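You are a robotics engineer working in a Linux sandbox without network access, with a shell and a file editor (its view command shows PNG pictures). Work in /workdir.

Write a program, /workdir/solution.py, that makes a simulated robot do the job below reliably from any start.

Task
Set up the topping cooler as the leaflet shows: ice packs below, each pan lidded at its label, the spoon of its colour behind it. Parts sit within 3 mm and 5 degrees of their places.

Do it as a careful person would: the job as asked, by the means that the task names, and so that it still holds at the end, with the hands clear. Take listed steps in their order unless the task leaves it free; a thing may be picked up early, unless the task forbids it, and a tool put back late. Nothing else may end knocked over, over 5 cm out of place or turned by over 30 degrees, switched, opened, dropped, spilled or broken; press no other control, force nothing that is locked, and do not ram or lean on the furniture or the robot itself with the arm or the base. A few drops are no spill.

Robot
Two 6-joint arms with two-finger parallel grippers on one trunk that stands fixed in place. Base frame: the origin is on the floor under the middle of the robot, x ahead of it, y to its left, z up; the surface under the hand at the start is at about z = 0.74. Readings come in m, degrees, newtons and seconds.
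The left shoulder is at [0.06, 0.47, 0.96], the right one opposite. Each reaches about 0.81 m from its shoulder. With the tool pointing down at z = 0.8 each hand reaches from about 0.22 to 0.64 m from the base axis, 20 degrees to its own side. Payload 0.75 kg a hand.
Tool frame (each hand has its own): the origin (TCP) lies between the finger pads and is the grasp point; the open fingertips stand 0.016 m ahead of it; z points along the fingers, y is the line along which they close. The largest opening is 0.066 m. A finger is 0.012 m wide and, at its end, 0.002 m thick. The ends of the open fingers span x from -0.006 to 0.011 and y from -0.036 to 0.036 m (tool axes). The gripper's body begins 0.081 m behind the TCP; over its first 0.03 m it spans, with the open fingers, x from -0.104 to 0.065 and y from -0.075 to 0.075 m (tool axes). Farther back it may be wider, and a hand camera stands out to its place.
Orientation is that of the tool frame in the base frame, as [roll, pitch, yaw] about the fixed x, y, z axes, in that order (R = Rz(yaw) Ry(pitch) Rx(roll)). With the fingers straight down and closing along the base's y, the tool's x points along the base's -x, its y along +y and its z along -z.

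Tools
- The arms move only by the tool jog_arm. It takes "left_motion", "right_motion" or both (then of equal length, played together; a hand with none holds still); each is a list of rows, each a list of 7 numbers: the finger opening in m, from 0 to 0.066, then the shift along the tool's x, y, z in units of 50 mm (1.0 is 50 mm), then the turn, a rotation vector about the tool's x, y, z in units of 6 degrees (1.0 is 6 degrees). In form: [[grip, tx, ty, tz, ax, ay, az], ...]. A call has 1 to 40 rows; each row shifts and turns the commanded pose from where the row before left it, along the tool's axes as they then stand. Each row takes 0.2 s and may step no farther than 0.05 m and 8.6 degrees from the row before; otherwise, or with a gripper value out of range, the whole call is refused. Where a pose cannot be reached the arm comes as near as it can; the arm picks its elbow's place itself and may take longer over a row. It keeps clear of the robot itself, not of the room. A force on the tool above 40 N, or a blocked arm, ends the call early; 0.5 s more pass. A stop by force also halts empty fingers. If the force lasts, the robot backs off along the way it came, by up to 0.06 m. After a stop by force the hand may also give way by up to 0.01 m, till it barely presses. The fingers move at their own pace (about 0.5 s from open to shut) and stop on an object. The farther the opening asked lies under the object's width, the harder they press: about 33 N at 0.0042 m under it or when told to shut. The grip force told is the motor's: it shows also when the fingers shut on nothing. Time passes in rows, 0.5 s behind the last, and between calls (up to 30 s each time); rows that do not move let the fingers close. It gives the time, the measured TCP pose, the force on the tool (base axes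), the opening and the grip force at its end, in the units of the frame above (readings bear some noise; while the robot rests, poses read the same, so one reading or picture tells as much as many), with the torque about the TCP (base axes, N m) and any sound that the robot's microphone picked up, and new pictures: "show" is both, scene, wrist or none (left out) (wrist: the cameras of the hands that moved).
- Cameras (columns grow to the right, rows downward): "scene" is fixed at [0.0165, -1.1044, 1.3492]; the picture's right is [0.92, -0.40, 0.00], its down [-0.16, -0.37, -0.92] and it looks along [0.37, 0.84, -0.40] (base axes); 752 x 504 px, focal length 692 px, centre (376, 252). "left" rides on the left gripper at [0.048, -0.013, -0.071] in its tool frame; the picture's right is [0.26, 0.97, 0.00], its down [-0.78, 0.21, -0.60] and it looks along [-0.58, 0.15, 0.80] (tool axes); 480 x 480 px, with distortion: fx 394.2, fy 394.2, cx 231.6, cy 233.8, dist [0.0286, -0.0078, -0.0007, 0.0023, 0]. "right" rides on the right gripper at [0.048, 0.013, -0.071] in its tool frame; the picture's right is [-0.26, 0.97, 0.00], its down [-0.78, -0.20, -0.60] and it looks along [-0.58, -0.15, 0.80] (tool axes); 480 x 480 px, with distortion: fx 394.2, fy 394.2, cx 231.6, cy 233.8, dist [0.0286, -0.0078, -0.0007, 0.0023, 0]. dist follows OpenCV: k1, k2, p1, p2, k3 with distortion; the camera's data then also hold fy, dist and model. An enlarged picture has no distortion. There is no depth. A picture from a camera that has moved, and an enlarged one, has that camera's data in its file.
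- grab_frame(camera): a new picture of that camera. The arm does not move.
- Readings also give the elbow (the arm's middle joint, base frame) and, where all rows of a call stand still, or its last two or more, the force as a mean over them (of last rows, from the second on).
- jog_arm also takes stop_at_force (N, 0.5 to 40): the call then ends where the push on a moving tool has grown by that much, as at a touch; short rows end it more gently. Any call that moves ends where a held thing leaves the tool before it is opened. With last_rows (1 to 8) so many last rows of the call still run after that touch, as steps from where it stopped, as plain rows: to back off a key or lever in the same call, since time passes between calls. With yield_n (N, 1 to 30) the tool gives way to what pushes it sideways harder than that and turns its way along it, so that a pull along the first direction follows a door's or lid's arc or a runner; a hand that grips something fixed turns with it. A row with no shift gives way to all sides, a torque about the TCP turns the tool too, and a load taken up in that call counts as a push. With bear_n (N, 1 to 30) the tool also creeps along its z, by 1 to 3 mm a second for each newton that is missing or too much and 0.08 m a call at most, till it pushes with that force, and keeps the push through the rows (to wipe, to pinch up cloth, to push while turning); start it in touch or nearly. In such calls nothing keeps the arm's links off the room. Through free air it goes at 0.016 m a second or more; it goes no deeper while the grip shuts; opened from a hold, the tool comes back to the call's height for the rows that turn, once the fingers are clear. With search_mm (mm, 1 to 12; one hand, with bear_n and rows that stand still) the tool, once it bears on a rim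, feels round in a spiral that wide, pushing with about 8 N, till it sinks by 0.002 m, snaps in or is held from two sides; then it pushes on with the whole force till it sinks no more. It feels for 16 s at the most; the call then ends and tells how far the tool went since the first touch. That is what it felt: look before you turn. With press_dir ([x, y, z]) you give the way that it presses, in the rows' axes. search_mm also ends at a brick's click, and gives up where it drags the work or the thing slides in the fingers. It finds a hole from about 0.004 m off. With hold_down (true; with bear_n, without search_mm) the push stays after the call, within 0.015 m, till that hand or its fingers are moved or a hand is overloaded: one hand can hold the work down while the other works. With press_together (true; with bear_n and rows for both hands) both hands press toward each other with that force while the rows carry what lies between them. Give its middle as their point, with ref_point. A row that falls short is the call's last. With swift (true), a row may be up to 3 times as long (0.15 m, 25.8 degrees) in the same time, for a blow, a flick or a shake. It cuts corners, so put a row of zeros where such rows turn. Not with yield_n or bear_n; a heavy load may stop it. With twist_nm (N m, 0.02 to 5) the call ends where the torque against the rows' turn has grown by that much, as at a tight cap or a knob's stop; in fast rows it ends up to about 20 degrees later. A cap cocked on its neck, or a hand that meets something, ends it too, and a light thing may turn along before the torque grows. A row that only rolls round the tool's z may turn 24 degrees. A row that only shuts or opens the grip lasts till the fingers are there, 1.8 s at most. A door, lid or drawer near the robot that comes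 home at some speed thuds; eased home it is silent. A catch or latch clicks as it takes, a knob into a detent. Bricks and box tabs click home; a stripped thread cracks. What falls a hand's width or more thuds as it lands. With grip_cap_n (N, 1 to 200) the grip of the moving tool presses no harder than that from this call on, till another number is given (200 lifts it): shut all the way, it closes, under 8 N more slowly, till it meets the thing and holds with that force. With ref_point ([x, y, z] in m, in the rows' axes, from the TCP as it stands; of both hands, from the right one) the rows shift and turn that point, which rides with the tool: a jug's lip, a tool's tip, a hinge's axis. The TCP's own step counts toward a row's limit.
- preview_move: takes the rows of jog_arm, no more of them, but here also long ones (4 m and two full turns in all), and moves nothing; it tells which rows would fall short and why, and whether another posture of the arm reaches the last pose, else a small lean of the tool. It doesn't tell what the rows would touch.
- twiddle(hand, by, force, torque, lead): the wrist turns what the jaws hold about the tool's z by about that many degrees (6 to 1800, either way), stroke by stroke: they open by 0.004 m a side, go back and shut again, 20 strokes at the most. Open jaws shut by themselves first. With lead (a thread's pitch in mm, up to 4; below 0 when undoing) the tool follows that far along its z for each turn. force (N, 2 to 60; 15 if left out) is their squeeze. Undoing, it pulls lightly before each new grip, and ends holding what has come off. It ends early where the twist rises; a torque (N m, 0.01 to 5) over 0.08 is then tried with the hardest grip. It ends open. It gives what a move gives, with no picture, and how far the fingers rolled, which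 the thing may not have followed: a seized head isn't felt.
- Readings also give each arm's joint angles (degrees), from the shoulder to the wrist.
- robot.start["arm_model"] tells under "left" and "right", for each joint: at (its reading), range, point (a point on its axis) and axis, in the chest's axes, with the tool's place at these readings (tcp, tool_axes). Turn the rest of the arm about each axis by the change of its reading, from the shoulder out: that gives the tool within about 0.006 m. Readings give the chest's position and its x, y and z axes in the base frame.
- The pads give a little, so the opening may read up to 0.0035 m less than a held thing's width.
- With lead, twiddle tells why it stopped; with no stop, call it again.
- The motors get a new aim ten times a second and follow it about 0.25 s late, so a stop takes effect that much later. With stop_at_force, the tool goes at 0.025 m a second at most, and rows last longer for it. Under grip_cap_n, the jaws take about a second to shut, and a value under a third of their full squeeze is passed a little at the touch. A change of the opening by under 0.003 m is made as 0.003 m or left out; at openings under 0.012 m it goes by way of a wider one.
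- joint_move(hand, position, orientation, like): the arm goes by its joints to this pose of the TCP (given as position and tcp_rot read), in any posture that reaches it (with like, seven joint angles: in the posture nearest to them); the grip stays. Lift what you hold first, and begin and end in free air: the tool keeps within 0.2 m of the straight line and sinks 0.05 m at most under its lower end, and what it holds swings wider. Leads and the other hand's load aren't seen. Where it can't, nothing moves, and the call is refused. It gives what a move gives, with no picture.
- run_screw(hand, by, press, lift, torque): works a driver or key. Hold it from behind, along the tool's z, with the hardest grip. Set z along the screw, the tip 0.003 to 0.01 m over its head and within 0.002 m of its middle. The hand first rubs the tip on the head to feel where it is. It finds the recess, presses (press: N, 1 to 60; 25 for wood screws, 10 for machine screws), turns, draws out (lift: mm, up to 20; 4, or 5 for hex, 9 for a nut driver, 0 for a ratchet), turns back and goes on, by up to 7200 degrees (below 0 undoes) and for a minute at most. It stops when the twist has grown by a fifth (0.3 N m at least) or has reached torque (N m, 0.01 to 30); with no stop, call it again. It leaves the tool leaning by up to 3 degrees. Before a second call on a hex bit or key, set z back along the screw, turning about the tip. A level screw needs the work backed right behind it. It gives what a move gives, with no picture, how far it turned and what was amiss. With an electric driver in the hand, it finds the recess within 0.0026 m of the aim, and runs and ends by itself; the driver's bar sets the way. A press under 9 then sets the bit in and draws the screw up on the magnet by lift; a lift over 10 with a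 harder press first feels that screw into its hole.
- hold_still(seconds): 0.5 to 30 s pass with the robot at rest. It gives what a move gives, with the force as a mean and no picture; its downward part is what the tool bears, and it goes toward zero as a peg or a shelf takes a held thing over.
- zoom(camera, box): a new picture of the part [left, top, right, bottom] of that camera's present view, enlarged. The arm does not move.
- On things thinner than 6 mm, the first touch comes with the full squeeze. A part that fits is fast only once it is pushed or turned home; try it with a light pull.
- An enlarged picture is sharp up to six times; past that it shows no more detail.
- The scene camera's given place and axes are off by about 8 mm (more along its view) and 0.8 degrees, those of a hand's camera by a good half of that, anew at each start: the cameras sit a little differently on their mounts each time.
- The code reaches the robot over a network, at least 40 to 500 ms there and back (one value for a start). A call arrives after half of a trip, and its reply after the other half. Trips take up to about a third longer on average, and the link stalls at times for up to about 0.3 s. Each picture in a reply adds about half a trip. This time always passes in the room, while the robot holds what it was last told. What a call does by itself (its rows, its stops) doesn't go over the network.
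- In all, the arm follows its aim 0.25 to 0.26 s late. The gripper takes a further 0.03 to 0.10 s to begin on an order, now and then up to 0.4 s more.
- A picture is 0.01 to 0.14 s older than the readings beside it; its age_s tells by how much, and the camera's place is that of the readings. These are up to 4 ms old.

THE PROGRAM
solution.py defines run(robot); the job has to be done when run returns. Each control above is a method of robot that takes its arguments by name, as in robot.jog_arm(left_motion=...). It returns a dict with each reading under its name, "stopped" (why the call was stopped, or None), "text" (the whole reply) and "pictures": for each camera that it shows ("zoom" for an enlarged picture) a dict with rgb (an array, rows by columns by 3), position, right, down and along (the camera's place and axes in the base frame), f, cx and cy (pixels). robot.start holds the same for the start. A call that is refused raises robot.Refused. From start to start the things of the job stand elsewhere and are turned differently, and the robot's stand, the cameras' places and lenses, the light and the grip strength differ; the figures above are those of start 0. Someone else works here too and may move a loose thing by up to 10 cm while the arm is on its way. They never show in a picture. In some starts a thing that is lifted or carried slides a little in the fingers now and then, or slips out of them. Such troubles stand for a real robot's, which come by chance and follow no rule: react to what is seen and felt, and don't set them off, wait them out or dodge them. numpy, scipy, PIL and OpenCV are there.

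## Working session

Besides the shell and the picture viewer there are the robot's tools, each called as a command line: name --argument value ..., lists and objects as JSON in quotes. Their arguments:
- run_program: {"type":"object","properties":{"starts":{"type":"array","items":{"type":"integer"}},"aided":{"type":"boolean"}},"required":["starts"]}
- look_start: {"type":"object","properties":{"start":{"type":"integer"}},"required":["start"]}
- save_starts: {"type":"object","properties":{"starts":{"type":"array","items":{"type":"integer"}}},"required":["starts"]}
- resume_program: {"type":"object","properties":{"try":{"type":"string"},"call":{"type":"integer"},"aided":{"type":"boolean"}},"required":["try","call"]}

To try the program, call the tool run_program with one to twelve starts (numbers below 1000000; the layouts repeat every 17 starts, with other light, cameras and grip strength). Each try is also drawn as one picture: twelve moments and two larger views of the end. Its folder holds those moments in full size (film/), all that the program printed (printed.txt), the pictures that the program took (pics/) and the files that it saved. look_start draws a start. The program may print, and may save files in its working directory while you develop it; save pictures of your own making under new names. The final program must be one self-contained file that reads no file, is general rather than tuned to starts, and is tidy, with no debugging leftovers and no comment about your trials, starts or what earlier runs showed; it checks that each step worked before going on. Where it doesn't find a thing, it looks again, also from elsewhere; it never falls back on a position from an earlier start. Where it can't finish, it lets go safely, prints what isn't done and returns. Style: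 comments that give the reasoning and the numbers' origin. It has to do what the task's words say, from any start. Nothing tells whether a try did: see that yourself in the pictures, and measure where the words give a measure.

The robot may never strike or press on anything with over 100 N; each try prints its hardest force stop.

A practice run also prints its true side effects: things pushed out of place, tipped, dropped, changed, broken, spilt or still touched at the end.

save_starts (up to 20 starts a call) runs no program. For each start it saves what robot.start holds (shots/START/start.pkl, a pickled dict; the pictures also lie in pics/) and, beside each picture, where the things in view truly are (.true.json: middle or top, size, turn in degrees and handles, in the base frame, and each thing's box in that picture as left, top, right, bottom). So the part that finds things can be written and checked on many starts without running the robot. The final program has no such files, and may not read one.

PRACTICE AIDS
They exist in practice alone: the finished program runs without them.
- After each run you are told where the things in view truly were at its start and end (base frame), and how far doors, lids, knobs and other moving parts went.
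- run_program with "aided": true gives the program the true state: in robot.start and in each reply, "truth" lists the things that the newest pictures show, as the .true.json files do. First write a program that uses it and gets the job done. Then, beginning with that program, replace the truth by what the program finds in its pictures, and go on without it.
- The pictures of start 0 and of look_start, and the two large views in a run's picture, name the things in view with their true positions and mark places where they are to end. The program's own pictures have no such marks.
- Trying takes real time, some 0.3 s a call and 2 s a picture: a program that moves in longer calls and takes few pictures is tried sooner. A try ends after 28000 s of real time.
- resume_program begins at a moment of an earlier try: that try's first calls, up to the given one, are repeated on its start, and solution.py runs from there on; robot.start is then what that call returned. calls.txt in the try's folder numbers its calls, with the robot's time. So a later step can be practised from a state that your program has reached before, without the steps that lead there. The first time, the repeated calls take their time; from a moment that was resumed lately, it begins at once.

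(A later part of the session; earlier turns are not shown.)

```bash
cd /workdir && cat src/p1_geometry.py src/p2_shapes.py src/p3_belief.py
```

```text
"""Sets up the topping cooler in the leaflet's order: ice packs, frame, pans, lids, spoons.

The joint readings are off by degrees, while the parts have about a millimetre of play.  So the
program first calibrates both arms on the cooler, and from then on measures every part by fitting
its edges to the pictures: before it is taken, in the fingers, and after it is let go.  Neither arm
reaches all places; a part that has to change hands or grip is set down on a free spot in between.

Lengths are in m and angles in rad, except in the drawings of the parts and the hand (mm).  The
parts' sizes were measured with the cameras; the robot's are those of its description.
"""
import copy
import itertools
from collections import namedtuple

import cv2
import numpy as np
from scipy.linalg import block_diag
from scipy.ndimage import gaussian_filter, map_coordinates
from scipy.spatial import ConvexHull, cKDTree
from scipy.spatial.transform import Rotation

MM, DEG = 1e-3, np.pi / 180
TABLE = 0.74        # height of the counter
OPEN = 0.066        # widest opening of the fingers
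UP = np.array([0.0, 0.0, 1.0])


class Trouble(Exception):
    """A step could not be done; the text says which."""


class Blocked(Trouble):
    """A hand does not get down to where it should."""


class Lost(Trouble):
    """A thing is not where it was thought to be."""

    def __init__(self, thing, how='is not where it was'):
        super().__init__(f'the {thing.name} {how}')
        self.thing = thing


# ---------------------------------------------------------------------------- poses

HALF_TURN = np.diag([-1.0, -1, 1, 1])       # about the upright axis


def pose(position=(0, 0, 0), rotation=np.eye(3)):
    T = np.eye(4)
    T[:3, :3], T[:3, 3] = rotation, position
    return T


def inv(T):
    return pose(-T[:3, :3].T @ T[:3, 3], T[:3, :3].T)


def apply(T, points):
    return np.asarray(points) @ T[:3, :3].T + T[:3, 3]


def unit(v):
    v = np.asarray(v, float)
    return v / np.maximum(np.linalg.norm(v, axis=-1, keepdims=True), 1e-12)


def rot(vector):
    return cv2.Rodrigues(np.asarray(vector, float))[0]


def rotvec(R):
    return Rotation.from_matrix(R).as_rotvec()


def rot_y(a):
    c, s = np.cos(a), np.sin(a)
    return np.array([[c, 0, s], [0, 1, 0], [-s, 0, c]])


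def rot_z(a):
    c, s = np.cos(a), np.sin(a)
    return np.array([[c, -s, 0], [s, c, 0], [0, 0, 1]])


def twist(d):
    """The pose for a shift d[:3] and a turn d[3:]."""
    return pose(d[:3], rot(d[3:]))


def between(A, B):
    """Shift and turn from pose A to pose B, in the axes of A."""
    D = inv(A) @ B
    return np.r_[D[:3, 3], rotvec(D[:3, :3])]


def shifted(T, shift):
    return pose(T[:3, 3] + shift, T[:3, :3])


def on_table(x, y, yaw):
    return pose((x, y, TABLE), rot_z(yaw))


def yaw_of(T):
    return np.arctan2(-T[0, 1], T[1, 1])


def lean(heading, tilt):
    """Tool axes with the fingers down, then leaning by tilt toward heading; they close level."""
    return rot_z(heading) @ rot_y(-tilt) @ np.diag([-1.0, 1, -1])


def sigmas(mm, degrees):
    """Six standard deviations from mm and degrees (each one number or three)."""
    return np.r_[np.ones(3) * mm * MM, np.ones(3) * degrees * DEG]


def box_distance(points, boxes):
    """Signed distance of each point from the nearest of the boxes [[low, high], ...]."""
    d = np.abs(points[:, None] - boxes.mean(1)) - (boxes[:, 1] - boxes[:, 0]) / 2
    return (np.linalg.norm(np.maximum(d, 0), axis=2) + np.minimum(d.max(2), 0)).min(1)


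def behind_boxes(points, eye, boxes, grow):
    """Which points are hidden from the eye by the boxes, each grown by that much."""
    boxes = boxes[((boxes[:, 1] - boxes[:, 0]) > -2 * grow).all(1)]
    ray = (eye - points)[:, None]
    ray[np.abs(ray) < 1e-9] = 1e-9
    a, b = (boxes[:, 0] - grow - points[:, None]) / ray, (boxes[:, 1] + grow - points[:, None]) / ray
    enter, leave = np.minimum(a, b).max(2), np.maximum(a, b).min(2)
    return ((enter < leave) & (leave > 0) & (enter < 1)).any(1)


def corners(low, high):
    return np.array(list(itertools.product(*zip(low, high))), float).reshape(2, 2, 2, 3)


def skin(block, spacing):
    """Points on the faces of a block that is given by its 2 x 2 x 2 corners."""
    counts = [int(np.linalg.norm(np.diff(block, axis=k), axis=-1).max() / spacing) + 2 for k in range(3)]
    t = np.stack(np.meshgrid(*[np.linspace(0, 1, n) for n in counts]), -1).reshape(-1, 3)
    t = t[((t == 0) | (t == 1)).any(1)]
    w = np.stack([1 - t, t], -1)
    return np.einsum('ni,nj,nk,ijkx->nx', w[:, 0], w[:, 1], w[:, 2], block)


# ---------------------------------------------------------------------------- drawings of the parts

# How the colour just inside an edge differs from that just outside, as a direction in RGB.
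ANY, LIGHT, DARK, PALE, CYAN = (0, 0, 0), (1, 1, 1), (-1, -1, -1), (0.2, 0.5, 1), (-1, 0.2, 0.6)
PITCH = 79          # mm from one label, pan or spoon slot to the next
WELL = -14          # mm from the cooler's middle to the middle of its well
SLOTS = 76          # mm from the cooler's middle back to the spoon slots
FLOOR, SLOT_FLOOR, LEDGE, RIM = 12, 16, 58, 72      # heights in the cooler, mm


class Shape:
    """A part's straight edges (for the cameras) and solid boxes (for hiding and for clearance).

    The origin is the middle of the part's underside.  Each edge has the normals of its two faces,
    and shows as 'outline', 'crease', 'both', or as a 'mark' painted on the first face.
    """

    def __init__(self, roundness=0.4):
        self.roundness = roundness * MM     # how far the edges lie inside the boxes
        self.edges, self.boxes = [], []

    def edge(self, a, b, face, side, show='outline', radius=0, tint=ANY):
        self.edges.append((np.multiply(a, MM), np.multiply(b, MM), unit(face), unit(side),
                           show, radius * MM, unit(tint)))

    def ring(self, x, y, hx, hy, z, up=1, out=1, cut=1, sides='xXyY', slope=0, bevel=0, **kind):
        """Level edges of a rectangle, of a top or underside (up), of a block or a hole (out)."""
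        for name in sides:
            s = 1 if name.isupper() else -1
            if name in 'xX':
                a, b, n = (x + s * hx, y - hy + cut, z), (x + s * hx, y + hy - cut, z), (s, 0, 0)
            else:
                a, b, n = (x - hx + cut, y + s * hy, z), (x + hx - cut, y + s * hy, z), (0, s, 0)
            n = np.multiply(n, out)
            self.edge(a, b, up * UP + bevel * n, n + slope * up * UP, **kind)

    def posts(self, x, y, hx, hy, low, high, radius=0, ends=(-1, 1), **kind):
        """Upright edges of a block."""
        for a, b in itertools.product(ends, (-1, 1)):
            foot = (x + a * (hx - radius), y + b * (hy - radius))
            self.edge((*foot, low), (*foot, high), (a, 0, 0), (0, b, 0), radius=radius, **kind)

    def hull(self, points):
        """The edges of a faceted convex body."""
        hull = ConvexHull(points)
        normals = hull.equations[:, :3]
        for i, k in itertools.product(range(len(normals)), range(3)):
            j = hull.neighbors[i, k]
            if i < j and normals[i] @ normals[j] < np.cos(3 * DEG):
                self.edge(*hull.points[np.delete(hull.simplices[i], k)], normals[i], normals[j])

    def box(self, x, y, hx, hy, low, high):
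        self.boxes.append(np.array([[x - hx, y - hy, low], [x + hx, y + hy, high]]) * MM)

    def done(self):
        self.a, self.b, self.face, self.side, self.show, self.radius, self.tint = map(np.array, zip(*self.edges))
        self.boxes = np.array(self.boxes).reshape(-1, 2, 3)
        if len(self.boxes):
            self.bounds = np.array([self.boxes[:, 0].min(0), self.boxes[:, 1].max(0)])
            self.middle = self.bounds.mean(0)
            half = self.bounds[1] - self.middle
            self.size = 2 * np.linalg.norm(half)
            self.reach = np.sqrt(half @ half - half ** 2)       # of its corners from each of its axes
            self.corners = corners(*self.bounds).reshape(8, 3)
            self.skin = np.concatenate([skin(corners(*b), 14 * MM) for b in self.boxes])
        return self


def draw_cooler():
    """The labels face -x."""
    s = Shape()
    s.ring(WELL, 0, 76, 131, RIM, cut=8, sides='xyY', tint=DARK)
    s.ring(WELL, 0, 76, 131, RIM, cut=8, sides='xyY', show='crease', tint=LIGHT)
    s.ring(WELL, 0, 68, 123, RIM, out=-1, cut=6, tint=LIGHT)
    s.ring(WELL, 0, 66, 121, RIM - 2, out=-1, cut=6, show='crease', tint=LIGHT, bevel=1)
    s.ring(WELL, 0, 60, 115, LEDGE, out=-1, cut=8, show='both', tint=LIGHT)
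    s.ring(WELL, 0, 72.7, 127.7, 0, up=-1, cut=8, sides='xyY', slope=-0.3, tint=DARK)
    s.posts(WELL, 0, 76, 131, 12, 70, radius=6, tint=DARK)
    s.ring(SLOTS, 0, 14, 110, RIM, sides='XyY', cut=2, tint=DARK)
    s.posts(SLOTS, 0, 14, 110, 2, 70, ends=(1,), tint=DARK)
    for y in (-PITCH, 0, PITCH):
        s.ring(SLOTS, y, 6.6, 14.6, RIM, out=-1, show='both', tint=LIGHT)
        # A label is 70 x 35 with a white field of 66.5 x 14.4.
        for (w, h, tint), k in itertools.product(((35, 17.5, ANY), (33.2, 7.2, LIGHT)), (-1, 1)):
            x, z = -90.7, 44.8
            s.edge((x, y - w + 1, z + k * h), (x, y + w - 1, z + k * h), (-1, 0, 0), (0, 0, k), 'mark', tint=tint)
            s.edge((x, y + k * w, z - h + 1), (x, y + k * w, z + h - 1), (-1, 0, 0), (0, k, 0), 'mark', tint=tint)
    ribs = [(WELL + a * 31.5, b * 58, 3, 40) for a in (-1, 1) for b in (-1, 1)] + [(WELL, 0, 30, 4)]
    for x, y, hx, hy in ribs:
        s.ring(x, y, hx - 1.5, hy - 1.5, FLOOR + 6, slope=1, cut=0.5, tint=LIGHT)
        s.ring(x, y, hx, hy, FLOOR + 4, bevel=1, cut=0.5, show='both', tint=LIGHT)
        s.box(x, y, hx, hy, FLOOR, FLOOR + 6)
    for k in (-1, 1):
        s.box(WELL + k * 71.5, 0, 4.5, 131, 10, RIM)
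        s.box(WELL, k * 126.5, 76, 4.5, 10, RIM)
        s.box(WELL + k * 66.5, 0, 6.5, 128, 0, LEDGE)
        s.box(WELL, k * 121.5, 73, 6.5, 0, LEDGE)
    s.box(SLOTS, 0, 14, 110, 0, RIM)
    s.box(WELL, 0, 73, 128, 0, FLOOR)
    return s.done()


def draw_ice():
    s = Shape(roundness=2)
    s.ring(0, 0, 48.5, 23, 16, cut=2, radius=4, tint=CYAN)
    s.ring(0, 0, 48.5, 23, 4, up=-1, cut=2, radius=4, tint=CYAN)
    s.posts(0, 0, 52.5, 27, 4, 16, radius=5, tint=CYAN)
    s.box(0, 0, 52.5, 27, 0, 20)
    return s.done()


def draw_frame():
    s = Shape()
    s.ring(0, 0, 120, 65, 12, show='both')
    s.ring(0, 0, 120, 65, 0, up=-1)
    s.posts(0, 0, 120, 65, 1, 11)
    for x in (-PITCH, 0, PITCH):
        s.ring(x, 0, 25.4, 51.4, 12, out=-1, show='both')
        s.ring(x, 0, 25.4, 51.4, 0, up=-1, out=-1)
    for k in (-1, 1):
        s.box(0, k * 58.2, 120, 6.8, 0, 12)
        s.box(k * 112.2, 0, 7.8, 65, 0, 12)
        s.box(k * PITCH / 2, 0, 14.1, 65, 0, 12)
    return s.done()


def draw_pan():
    """A coloured collar, which rests on the frame, over a white tub."""
    s = Shape(roundness=1.6)
    s.ring(0, 0, 55, 29, 60, cut=5, show='both')
    s.ring(0, 0, 52.6, 27, 60, out=-1, cut=4, tint=LIGHT)
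    s.ring(0, 0, 55, 29, 34, up=-1, cut=5)
    s.posts(0, 0, 55, 29, 36, 58, radius=5)
    s.posts(0, 0, 50, 24, 12, 32, radius=3)
    s.ring(0, 0, 48, 22, 0, up=-1, slope=-0.3, cut=5, tint=LIGHT)
    s.box(0, 0, 55, 29, 34, 60)
    s.box(0, 0, 50, 24, 0, 36)
    return s.done()


def draw_lid():
    """A milky plate with a skirt below, which goes into the pan, and a white knob."""
    s = Shape(roundness=1.5)
    s.ring(0, 0, 55, 29, 10, cut=5, tint=PALE)
    s.ring(0, 0, 55, 29, 6, up=-1, cut=5, tint=PALE)
    s.ring(0, 0, 16, 7, 26, cut=3, show='both', tint=LIGHT)
    s.posts(0, 0, 16, 7, 11, 24, radius=3.5)
    s.ring(0, 0, 16, 7, 10, up=-1, cut=3)
    s.box(0, 0, 55, 29, 6, 10)
    s.box(0, 0, 50, 24, 0, 6)
    s.box(0, 0, 16, 7, 10, 26)
    return s.done()


def draw_spoon():
    """Standing on the tip of its oval bowl, which is open toward -x; the handle has cut corners."""
    s = Shape(roundness=1.5)
    sections = ((2.8, 4.5, 130), (4.9, 6.8, 126), (4.8, 5.75, 49.3), (2.1, 2.6, 37.7))
    s.hull([(a * u * x, b * v * y, z) for x, y, z in sections for a in (-1, 1) for b in (-1, 1)
            for u, v in ((1, 0.8), (0.8, 1))])
    s.hull([(x, 13.1 * size * np.sin(a), 20 - 20.2 * size * np.cos(a))
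            for x, size in ((-5.1, 1), (0.9, 0.85), (4.9, 0.39)) for a in np.arange(16) * np.pi / 8])
    s.box(0, 0, 4.9, 6.4, 44, 130)
    s.box(-3.7, 0, 1.4, 13, 0, 40)
    return s.done()


def draw_stand():
    s = Shape()
    s.ring(0, 0, 60.2, 20.2, 50, tint=PALE)
    s.posts(0, 0, 60.2, 20.2, 7, 49, tint=PALE)
    s.ring(0, 0, 65, 28, 0, up=-1)
    s.ring(0, 0, 65, 28, 5)
    for x in (-45, 0, 45):
        s.ring(x, 0, 6.6, 14.4, 50, out=-1, show='both', tint=LIGHT)
    s.box(0, 0, 60, 20, 0, 50)
    s.box(0, 0, 65, 28, 0, 5)
    return s.done()


def draw_leaflet():
    """A board that faces -x and leans back; for clearance it is a flight of steps."""
    s = Shape(roundness=40)
    foot, top = np.array([-95.0, 0, 3]), np.array([49.0, 0, 273])
    slant, half = top - foot, np.array([0, 210, 0])
    face = np.cross(slant, half)
    s.edge(foot - half, foot + half, face, -slant, 'mark', tint=PALE)
    s.edge(top - half, top + half, face, slant, 'mark')
    for k in (-1, 1):
        s.edge(foot + k * half, top + k * half, face, k * half, 'mark', tint=PALE)
    for t in np.arange(12) / 12:
        x = foot[0] + t * slant[0]
        s.box((x + 97) / 2, 0, (97 - x) / 2, 210, 0, (t + 1 / 12) * top[2])
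    return s.done()


def finger_point(side, opening, depth, across, outer):
    """A point (mm, tool axes) on a long edge of a finger, depth mm behind its tip.

    The tips stand 16 mm ahead of the TCP.  The tapers are those of the fingers' outlines in the
    hand cameras.
    """
    width = 4.9 + depth * (0.228 if outer else 0.337)
    thickness = 2.55 + 0.365 * min(depth, 52) if outer else 0.089 * depth
    return np.array([2.25 + across * width, side * (opening / MM / 2 + 0.17 + thickness), 16 - depth])


def draw_fingers(opening):
    """The three edges of each finger that make its outline in its own hand's camera."""
    s = Shape()
    for side in (-1, 1):
        def at(*where):
            return finger_point(side, opening, *where)
        facing = (1, 0, -1)
        s.edge(at(2, -1, False), at(45, -1, False), facing, (0, -side, 0), 'mark', tint=DARK)
        s.edge(at(2, 1, True), at(28, 1, True), facing, (1, side, 1), 'mark', tint=DARK)
        s.edge(at(0, -0.8, False), at(0, 0.8, False), facing, (0, -side, 1), 'mark', tint=DARK)
    return s.done()


# In the order in which they rest on each other.
SHAPES = {'leaflet': draw_leaflet(), 'stand': draw_stand(), 'cooler': draw_cooler(), 'ice pack': draw_ice(),
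          'frame': draw_frame(), 'pan': draw_pan(), 'lid': draw_lid(), 'spoon': draw_spoon()}


# ---------------------------------------------------------------------------- estimation

class Unknown:
    """Six estimated numbers: a pose (corrected in its own axes) or six joint angles."""

    def __init__(self, value, index):
        self.value, self.index = value, index

    def plus(self, d):
        return self.value + d if self.value.ndim == 1 else self.value @ twist(d)


class Belief:
    """A Kalman filter over the arms' errors, the cameras' mounts and the things' poses."""

    # What is left of a picture's pose when all else is right: the readings' own unsteadiness.
    JITTER = np.diag(sigmas(0.12, 0.04) ** 2)

    def __init__(self):
        self.cov, self.unknowns = np.zeros((0, 0)), []

    def new(self, value, sigma):
        unknown = Unknown(value, np.arange(6) + len(self.cov))
        self.cov = block_diag(self.cov, np.diag(np.square(sigma)))
        self.unknowns.append(unknown)
        return unknown

    def forget(self, unknown, sigma, about=np.eye(4), keep=0.0):
        """Let an unknown change by sigma, keeping that share of what is known of it.

        For a pose, sigma holds in the axes and about the origin of the frame 'about'.
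        """
        R, p = about[:3, :3], about[:3, 3]
        A = np.block([[R, np.cross(p, R.T).T], [np.zeros((3, 3)), R]])
        self.cov[unknown.index] *= keep
        self.cov[:, unknown.index] *= keep
        self.cov[np.ix_(unknown.index, unknown.index)] += A @ np.diag(np.square(sigma)) @ A.T

    def snapshot(self):
        return self.cov.copy(), [(unknown, unknown.value) for unknown in self.unknowns]

    def restore(self, snapshot):
        self.cov, self.unknowns = snapshot[0].copy(), [unknown for unknown, _ in snapshot[1]]
        for unknown, value in snapshot[1]:
            unknown.value = value

    def linearise(self, model, unknowns):
        """The pose that model() gives, and how it changes with everything estimated."""
        M, J = model(), np.zeros((6, len(self.cov)))
        back = inv(M)
        for unknown in unknowns:
            saved = unknown.value
            for column, d in zip(unknown.index, np.eye(6) * 1e-5):
                unknown.value = unknown.plus(d)
                D = back @ model()
                J[:, column] = np.array([*D[:3, 3], D[2, 1], D[0, 2], D[1, 0]]) / 1e-5
                unknown.value = saved
        return M, J

    def expect(self, model, unknowns):
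        M, J = self.linearise(model, unknowns)
        return M, J @ self.cov @ J.T + self.JITTER

    def fuse(self, model, unknowns, found, information):
        """Take in a fit.  It has weighed the expectation already, so the state is moved onto it."""
        saved = [u.value for u in self.unknowns]
        step = np.zeros(len(self.cov))
        for _ in range(3):
            M, J = self.linearise(model, unknowns)
            PJ = self.cov @ J.T
            C = J @ PJ + self.JITTER
            step = PJ @ np.linalg.solve(C, between(M, found) + J @ step)
            for unknown, value in zip(self.unknowns, saved):
                unknown.value = value
                unknown.value = unknown.plus(step[unknown.index])
        self.cov -= PJ @ np.linalg.solve(np.eye(6) + information @ C, information) @ PJ.T
        self.cov = (self.cov + self.cov.T) / 2
```

```bash
cd /workdir && cat src/p4_vision.py src/p5_arm.py
```

```text
# ---------------------------------------------------------------------------- pictures

Samples = namedtuple('Samples', 'edge point pixel normal tint')
Fit = namedtuple('Fit', 'pose information support count')


def camera_pose(picture):
    u, _, v = np.linalg.svd(np.c_[picture['right'], picture['down'], picture['along']])
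    return pose(picture['position'], u @ v)


class View:
    """An undistorted picture, with the camera's name and both arms' readings at its time."""

    def __init__(self, picture, camera, readings):
        self.camera, self.readings = camera, readings
        self.depth = self.classes = None        # worked out when first needed
        rgb, self.f = picture['rgb'], picture['f']
        self.centre = np.array([picture['cx'], picture['cy']]) - 0.5    # given from the pixel's corner
        self.size = np.array(rgb.shape[1::-1])
        if 'dist' in picture:
            ideal = np.array([[self.f, 0, self.centre[0]], [0, self.f, self.centre[1]], [0, 0, 1]])
            lens = ideal.copy()
            lens[1, 1] = picture.get('fy', self.f)
            maps = cv2.initUndistortRectifyMap(lens, np.array(picture['dist'], float), None, ideal,
                                               rgb.shape[1::-1], cv2.CV_32FC1)
            rgb = cv2.remap(rgb, *maps, cv2.INTER_CUBIC, borderMode=cv2.BORDER_REPLICATE)
        self.image = cv2.GaussianBlur(rgb.astype(np.float32), (0, 0), 0.7)
        # Most of any picture is plain surface, so the median slope is that of the grain.
        slope = np.linalg.norm(self.image[::3, 2:] - self.image[::3, :-2], axis=2) / 2
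        self.grain = max(float(np.median(slope)), 0.6)

    def project(self, points):
        """Pixels of points that are given in the camera's axes."""
        return points[..., :2] / np.maximum(points[..., 2:], 1e-3) * self.f + self.centre

    def colours(self, pixels, image=None):
        pixels = pixels.astype(np.float32)
        return cv2.remap(self.image if image is None else image, pixels[..., 0], pixels[..., 1],
                         cv2.INTER_LINEAR, borderMode=cv2.BORDER_REPLICATE)

    def inside(self, points, border=4):
        pixel = self.project(points)
        return (points[..., 2] > 0.02) & (pixel > border).all(-1) & (pixel < self.size - 1 - border).all(-1)


def edge_samples(shape, view, M, visible, spacing):
    """Points every few pixels along the edges that should show when the shape is at M in the camera."""
    eye = inv(M)[:3, 3]
    sight = unit(eye - (shape.a + shape.b) / 2)
    face, side = (sight * shape.face).sum(1), (sight * shape.side).sum(1)
    outline, crease = (face > 0) != (side > 0), (face > 0.1) & (side > 0.1)
    shows = np.select([shape.show == 'mark', shape.show == 'outline', shape.show == 'crease'],
                      [face > 0.15, outline, crease], outline | crease)
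    length = np.linalg.norm(view.project(apply(M, shape.a)) - view.project(apply(M, shape.b)), axis=1)
    counts = np.where(shows, np.clip(length / spacing, 1, 80), 0).astype(int)
    edge = np.repeat(np.arange(len(counts)), counts)
    t = np.concatenate([(np.arange(n) + 0.5) / max(n, 1) for n in counts])
    run = (shape.b - shape.a)[edge]
    point = shape.a[edge] + run * t[:, None]
    # Outward, as the camera sees it: a rounded edge shows one radius that way from its axis.
    outward = unit(np.cross(run, eye - point))
    flat = ((shape.show == 'mark') | ~outline)[:, None]
    outward *= np.sign((outward * np.where(flat, shape.side, shape.face + shape.side)[edge]).sum(1))[:, None]
    point = point + outward * shape.radius[edge, None]
    keep = view.inside(apply(M, point)) & ~behind_boxes(point, eye, shape.boxes, -shape.roundness)
    keep[keep] = visible(apply(M, point[keep]))
    edge, point, run, outward = edge[keep], point[keep], run[keep], outward[keep]
    pixel = view.project(apply(M, point))
    normal = unit(view.project(apply(M, point + unit(run) * MM)) - pixel)[:, ::-1] * (-1, 1)
    normal *= np.sign(((view.project(apply(M, point + outward * MM)) - pixel) * normal).sum(1))[:, None]
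    return Samples(edge, point, pixel, normal, shape.tint[edge])


def edge_jacobian(view, M, samples):
    """How far each sample moves across its edge, in pixels, as the shape shifts and turns."""
    p, n = apply(M, samples.point), samples.normal
    g = (np.c_[n, -(n * p[:, :2]).sum(1) / p[:, 2]] * view.f / p[:, 2:]) @ M[:3, :3]
    return np.c_[g, np.cross(samples.point, g)]


def edge_peaks(view, samples, reach):
    """For each sample and each pixel within reach across its edge: how sure an edge is there
    (0 to 1), and its exact offset."""
    steps = np.arange(-reach - 2, reach + 3)
    line = samples.pixel[:, None] + steps[:, None] * samples.normal[:, None]
    along = (samples.normal[:, ::-1] * (1, -1))[:, None]
    profile = sum(view.colours(line + k * along) for k in (-2, 0, 2)) / 3
    drop = (profile[:, :-2] - profile[:, 2:]) / 2
    slope = np.where(samples.tint.any(1)[:, None], np.maximum((drop * samples.tint[:, None]).sum(2), 0),
                     np.linalg.norm(drop, axis=2))
    before, here, after = slope[:, :-2], slope[:, 1:-1], slope[:, 2:]
    excess = np.maximum(here - 1.3 * view.grain, 0) * ((here >= before) & (here > after))
    exact = steps[2:-2] + np.clip((before - after) / 2 / np.minimum(before - 2 * here + after, -1e-6), -1, 1)
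    return excess / (excess + 3 + 2 * view.grain), exact


def search_edges(shape, view, M, cov, visible):
    """The pose within the expected scatter at which most of the shape's edges meet edges.

    Parts have parallel edges a few mm apart, which trap a plain descent.  So a crowd of guesses
    climbs on the edge evidence, first smeared widely, then ever less.
    """
    samples = edge_samples(shape, view, M, visible, spacing=11)
    if len(samples.edge) < 8:
        return M, 0
    J = edge_jacobian(view, M, samples)
    scatter = np.sqrt(np.einsum('ij,jk,ik->i', J, cov, J).mean())
    if scatter < 0.9:
        return M, 0
    reach = int(min(4 * scatter + 4, 130))
    evidence = edge_peaks(view, samples, reach)[0].astype(np.float32)
    weight = np.bincount(samples.edge)[samples.edge] ** -0.5       # short edges count too
    weight /= weight.sum()
    rng, precision = np.random.default_rng(0), np.linalg.inv(cov)
    crowd = rng.standard_normal((1200, 6)) @ np.linalg.cholesky(cov).T * rng.uniform(0.3, 1.5, (1200, 1))
    for smear in np.geomspace(max(scatter / 3, 1.3), 1.2, 4):
        field = evidence.copy()
        for k in range(1, min(int(2.5 * smear) + 1, reach)):
            faded = evidence * np.exp(-0.5 * (k / smear) ** 2)
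            field[:, k:] = np.maximum(field[:, k:], faded[:, :-k])
            field[:, :-k] = np.maximum(field[:, :-k], faded[:, k:])
        field[:, [0, -1]] = 0

        def score(guesses):
            column = np.clip(guesses @ J.T + reach + 0.5, 0, 2 * reach).astype(int)
            unlikely = np.einsum('ij,jk,ik->i', guesses, precision, guesses)
            return field[np.arange(len(J)), column] @ weight - 0.002 * unlikely

        stride = np.linalg.cholesky(np.linalg.inv(precision * 4 + (J.T * weight) @ J / smear ** 2))
        scores = score(crowd)
        for _ in range(6):
            trial = crowd + rng.standard_normal(crowd.shape) @ stride.T * rng.uniform(0.1, 0.9, (len(crowd), 1))
            trial_scores = score(trial)
            crowd = np.where((trial_scores > scores)[:, None], trial, crowd)
            scores = np.maximum(scores, trial_scores)
        best = np.argsort(-scores)[:len(crowd) // 3]
        crowd = np.tile(crowd[best], (2, 1))
    return M @ twist(crowd[0]), np.abs(J @ crowd[0]).max()


def fit_edges(shape, view, expected, cov, visible, spacing=7):
    """Fit a shape's pose in the camera to the picture; None if too little of it shows."""
    M, moved = search_edges(shape, view, expected, cov, visible)
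    if moved > 15:      # the search is linear in the pose, so a long way needs a second go
        M = search_edges(shape, view, M, cov / 6, visible)[0]
    precision = np.linalg.inv(cov)
    for reach in (4, 3, 2):
        samples = edge_samples(shape, view, M, visible, spacing)
        if len(samples.edge) < 12:
            return None
        evidence, exact = edge_peaks(view, samples, reach)
        pick = np.arange(len(evidence)), (evidence * np.exp(-(exact / reach) ** 2)).argmax(1)
        sure, offset = evidence[pick], exact[pick]
        # An edge is good to 0.3 pixel and its drawing to 0.15 mm, for all its samples alike: it
        # tells a place and a direction, however long it is.
        noise = np.hypot(0.3, 0.15 * MM * view.f / apply(M, samples.point)[:, 2])
        count = np.bincount(samples.edge)[samples.edge]
        J, start, d = edge_jacobian(view, M, samples), between(expected, M), np.zeros(6)
        for _ in range(4):
            miss = offset - J @ d
            weight = sure * 2 / np.maximum(count, 4) / (noise ** 2 + miss ** 2)
            information = (J.T * weight) @ J
            d = np.linalg.solve(information + precision, J.T @ (weight * offset) - precision @ start)
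        M = M @ twist(d)
    support = np.average(sure * (np.abs(miss) < 0.6 + noise), weights=count ** -0.5)
    return Fit(M, information, float(support), len(miss))


# ---------------------------------------------------------------------------- one arm

Reading = namedtuple('Reading', 'joints opening')


class Arm:
    """Kinematics, body and control of one arm.

    Joints: waist, shoulder, elbow, forearm roll, wrist pitch, wrist roll.  'Read' angles are what
    the motors tell; true angles add an offset that is fixed for a start and a small sway that
    changes as the arm moves.
    """

    UPPER, FORE, HAND = np.array([0.05955, 0, 0.3]), 0.3, 0.2       # link lengths of the arm model
    # The joints' ranges less a reserve for their lag.  The elbow is straight at 11 degrees; under
    # 30 the height of the hand can no longer be controlled to a few mm.
    LOW = np.array([-170, -98, 30, -170, -100, -170]) * DEG
    HIGH = np.array([170, 68.5, 170, 170, 122, 170]) * DEG
    SPARE = np.array([3, 3, 14, 3, 3, 3]) * DEG     # by how much they may be passed on the way
    OFFSET = np.array([0.7, 0.8, 0.8, 3.5, 3.5, 4.0]) * DEG
    SWAY = np.array([0.06, 0.08, 0.1, 0.17, 0.17, 0.17]) * DEG
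    FINE = np.array([0.03, 0.04, 0.06, 0.1, 0.1, 0.15]) * DEG       # worth 0.3 mm at the part

    def __init__(self, robot, belief, name):
        self.robot, self.belief, self.name = robot, belief, name
        self.side = 1 if name == 'left' else -1
        self.shoulder = np.array([0.06, 0.47 * self.side, 0.96])
        self.offset = belief.new(np.zeros(6), self.OFFSET)
        self.sway = belief.new(np.zeros(6), self.SWAY)
        self.joints, self.skins = None, {}
        self.sense, self.bias, self.fix = np.zeros((3, 6))
        self.note(robot.start)
        # The camera's given place on the hand, and its true one, which is off most along the view.
        self.given_mount = inv(self.read_pose(robot.start)) @ camera_pose(robot.start['pictures'][name])
        self.mount = belief.new(self.given_mount, sigmas(np.array([3, 3, 6]), 0.45))
        self.command, self.synced = self.fk(self.joints), False
        self.order, self.load, self.grip = OPEN, None, None     # opening asked for, thing held, and how

    # ---- geometry

    def frames(self, q):
        """Poses of the upper arm, the forearm and the tool."""
        upper = pose(self.shoulder, rot_z(q[0]) @ rot_y(q[1]))
        fore = upper @ pose(self.UPPER, rot_y(q[2]))
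        R = fore[:3, :3] @ rot_z(q[3]) @ rot_y(q[4]) @ rot_z(q[5])
        return upper, fore, pose(fore[:3, 3] + fore[:3, 2] * self.FORE + R[:, 2] * self.HAND, R)

    def fk(self, q):
        return self.frames(q)[2]

    def wrist(self, T):
        """The wrist's place, from the shoulder."""
        return T[:3, 3] - self.HAND * T[:3, 2] - self.shoulder

    def ik(self, T, bend):
        """Joint angles with the wrist bent down (1) or up (-1); None beyond the reach."""
        w, upper = self.wrist(T), np.linalg.norm(self.UPPER)
        d = np.linalg.norm(w)
        if not 0.05 < d < upper + self.FORE - 1e-4:
            return None
        waist, rise = np.arctan2(w[1], w[0]), np.arcsin(w[2] / d)
        at_shoulder = np.arccos((upper ** 2 + d * d - self.FORE ** 2) / (2 * upper * d))
        at_wrist = np.arccos((self.FORE ** 2 + d * d - upper ** 2) / (2 * self.FORE * d))
        shoulder = np.arctan2(self.UPPER[2], self.UPPER[0]) - rise - at_shoulder
        forearm = np.pi / 2 - rise + at_wrist
        M = (rot_z(waist) @ rot_y(forearm)).T @ T[:3, :3]
        return np.array([waist, shoulder, forearm - shoulder, np.arctan2(bend * M[1, 2], bend * M[0, 2]),
                         bend * np.arccos(np.clip(M[2, 2], -1, 1)), np.arctan2(bend * M[2, 1], -bend * M[2, 0])])

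    def allowed(self, q, excess=0.0):
        read = q - self.offset.value
        return bool((read > self.LOW - excess).all() and (read < self.HIGH + excess).all())

    def reach(self, T, bend):
        """Joint angles for working at T, or None.  A nearly straight wrist makes the rolls whirl."""
        q = self.ik(T, bend)
        return q if q is not None and self.allowed(q) and abs(q[4] - self.offset.value[4]) > 14 * DEG else None

    def finger_blocks(self, opening):
        blocks = [[[[finger_point(side, opening, depth, across, outer) for depth in span] for across in (-1, 1)]
                   for outer in (False, True)] for side in (-1, 1) for span in ((0, 14), (14, 46), (46, 62))]
        return list(np.array(blocks) * MM)

    def hand_blocks(self, opening):
        """Fingers, their carriages, the rail and its plate, the camera, the motor, the bracket
        opposite the camera, and the wrist."""
        half, y = opening / MM / 2, -13 * self.side
        boxes = [((-24, half + 9, -76), (28, half + 24, -46)), ((-24, -half - 24, -76), (28, -half - 9, -46)),
                 ((-16, -76, -101), (24, 76, -76)), ((-30, -76, -102), (36, 76, -96)),
                 ((24, y - 13, -97), (67, y + 13, -69)), ((-30, -36, -150), (36, 36, -102)),
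                 ((-108, -23, -145), (-30, 23, -99)), ((-30, -36, -225), (30, 36, -150))]
        return self.finger_blocks(opening) + [corners(*box) * MM for box in boxes]

    UPPER_BLOCK = corners((-40, -45, -30), (75, 45, 330)) * MM
    FORE_BLOCK = corners((-33, -38, -30), (33, 38, 310)) * MM
    FORE_SKIN = skin(FORE_BLOCK, 22 * MM)

    def blocks(self, q, opening):
        upper, fore, tool = self.frames(q)
        return ([apply(tool, b) for b in self.hand_blocks(opening)]
                + [apply(fore, self.FORE_BLOCK), apply(upper, self.UPPER_BLOCK)])

    def body(self, q, opening):
        """Points on hand and forearm, and the margin that each needs: none at the fingertips,
        whose place is known best, and up to 5 mm farther back."""
        key = round(opening / MM)
        if key not in self.skins:
            spacing = [8] * 6 + [14] * 6 + [20] * 2
            points = np.concatenate([skin(b, s * MM) for b, s in zip(self.hand_blocks(key * MM), spacing)])
            margin = np.r_[np.clip((4 * MM - points[:, 2]) * 0.05, 0, 5 * MM), np.full(len(self.FORE_SKIN), 5 * MM)]
            self.skins[key] = points, margin
        points, margin = self.skins[key]
        _, fore, tool = self.frames(q)
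        return np.r_[apply(tool, points), apply(fore, self.FORE_SKIN)], margin

    # ---- readings

    def read_pose(self, reply):
        R = Rotation.from_euler('xyz', reply[self.name + '_tcp_rot'], degrees=True).as_matrix()
        return pose(reply[self.name + '_position'], R)

    def note(self, reply):
        mirror = np.array([-self.side, 1, 1, -self.side, 1, -self.side])
        rough = np.array(reply[self.name + '_joint angles'])[[0, 1, 3, 4, 5, 6]] * mirror * DEG
        joints = self.refined(self.read_pose(reply), rough) + self.fix
        if self.joints is not None:
            self.unsettle(np.exp(-np.linalg.norm(joints - self.joints) / (40 * DEG)))
        self.joints, self.opening = joints, reply[self.name + '_gripper_width']

    def note_picture(self, picture):
        """A picture's pose differs from the readings by a fraction of a mm.  Things are measured
        from the pictures, so the readings are brought in line with the latest."""
        joints = self.refined(camera_pose(picture) @ inv(self.given_mount), self.joints)
        self.fix = np.clip(self.fix + joints - self.joints, -0.3 * DEG, 0.3 * DEG)
        self.joints = joints

    def refined(self, T, rough):
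        """The joint readings come in steps of 0.1 degree, a mm at the tool; the pose is finer."""
        fine = self.ik(T, np.sign(rough[4]))
        return fine if fine is not None and np.abs(fine - rough).max() < 2.5 * DEG else rough

    def unsettle(self, keep):
        self.sway.value = self.sway.value * keep
        self.belief.forget(self.sway, self.SWAY * np.sqrt(1 - keep ** 2), keep=keep)

    def true_joints(self, read=None):
        return (self.joints if read is None else read) + self.offset.value + self.sway.value

    def tool(self, read=None):
        return self.fk(self.true_joints(read))

    def pose(self, readings=None):
        return self.tool(readings and readings[self.name].joints)

    def unknowns(self):
        return [self.offset, self.sway]

    def bend(self):
        return 1 if self.true_joints()[4] >= 0 else -1

    # ---- control

    def lag(self, q):
        """How far each joint's command must lead the joint.

        A joint sticks within a band that widens and sinks with the weight it carries, so the
        lead depends on the way it turns.  What this misses is learnt as bias.
        """
        _, fore, tool = self.frames(q)
        out = rot_z(q[0])[:, 0]
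        elbow, wrist = (fore[:3, 3] - self.shoulder) @ out, self.wrist(tool) @ out
        hand = 0.063 * tool[:3, 2] @ out
        weight = np.array([0, 0.75 * elbow + 1.05 * wrist + hand, 1.05 * (wrist - elbow) + hand, 0, 0, 0])   # kg m
        band = np.array([0.27, 0, 0, 0.17, 0.12, 0.4]) + np.array([0, 1.17, 1.3, 0, 0, 0]) * np.abs(weight)
        return (self.sense * band - 1.88 * weight) * DEG + self.bias

    def rows_to(self, aim):
        """Rows from the present command to a new one, within a row's limits of 0.05 m and 8.6 degrees."""
        step = between(self.command, aim)
        n = int(max(np.linalg.norm(step[:3]) / 0.045, np.linalg.norm(step[3:]) / (8 * DEG))) + 1
        self.command = aim
        return [[self.order, *(rot(step[3:] * k / n).T @ step[:3] / n / 0.05), *(step[3:] / n / (6 * DEG))]
                for k in range(n)]

    def rows_along(self, path):
        error, turning_point, rows = self.offset.value + self.sway.value, self.true_joints(), []
        for q in path:
            turned = np.abs(q - turning_point) > self.FINE
            self.sense = np.where(turned, np.sign(q - turning_point), self.sense)
            turning_point = np.where(turned, q, turning_point)
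            rows += self.rows_to(self.fk(q - error + self.lag(q)))
        return rows

    def learn(self, goal, gain):
        """Correct the lead by a share of what is missing at the goal."""
        missing = np.clip(goal - self.true_joints(), -1.5 * DEG, 1.5 * DEG)
        self.bias = np.clip(self.bias + gain * missing, -3 * DEG, 3 * DEG)

    def marks(self):
        """The points, in tool axes, whose places count: the load's corners, else the fingertips."""
        if self.load:
            return apply(self.load.estimate.value, self.load.shape.corners)
        return np.array([[0, -self.opening / 2, 16 * MM], [0, self.opening / 2, 16 * MM]])

    def miss(self, T, q):
        """For each mark, the way from posture q to the tool pose T.  Height counts half, as the
        parts' play is sideways."""
        return (apply(T, self.marks()) - apply(self.fk(q), self.marks())) * (1, 1, 0.5)

    def corrected(self, T):
        """The posture that brings the marks to T with little turning.  Each turn brings new scatter,
        so one that moves the marks by under 20 mm a radian is not worth making."""
        q = self.true_joints()
        miss = self.miss(T, q)
        J = np.array([(miss - self.miss(T, q + d)).ravel() / 1e-5 for d in np.eye(6) * 1e-5])
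        return q + np.linalg.solve(J @ J.T + len(miss) * 0.02 ** 2 * np.eye(6), J @ miss.ravel())
```

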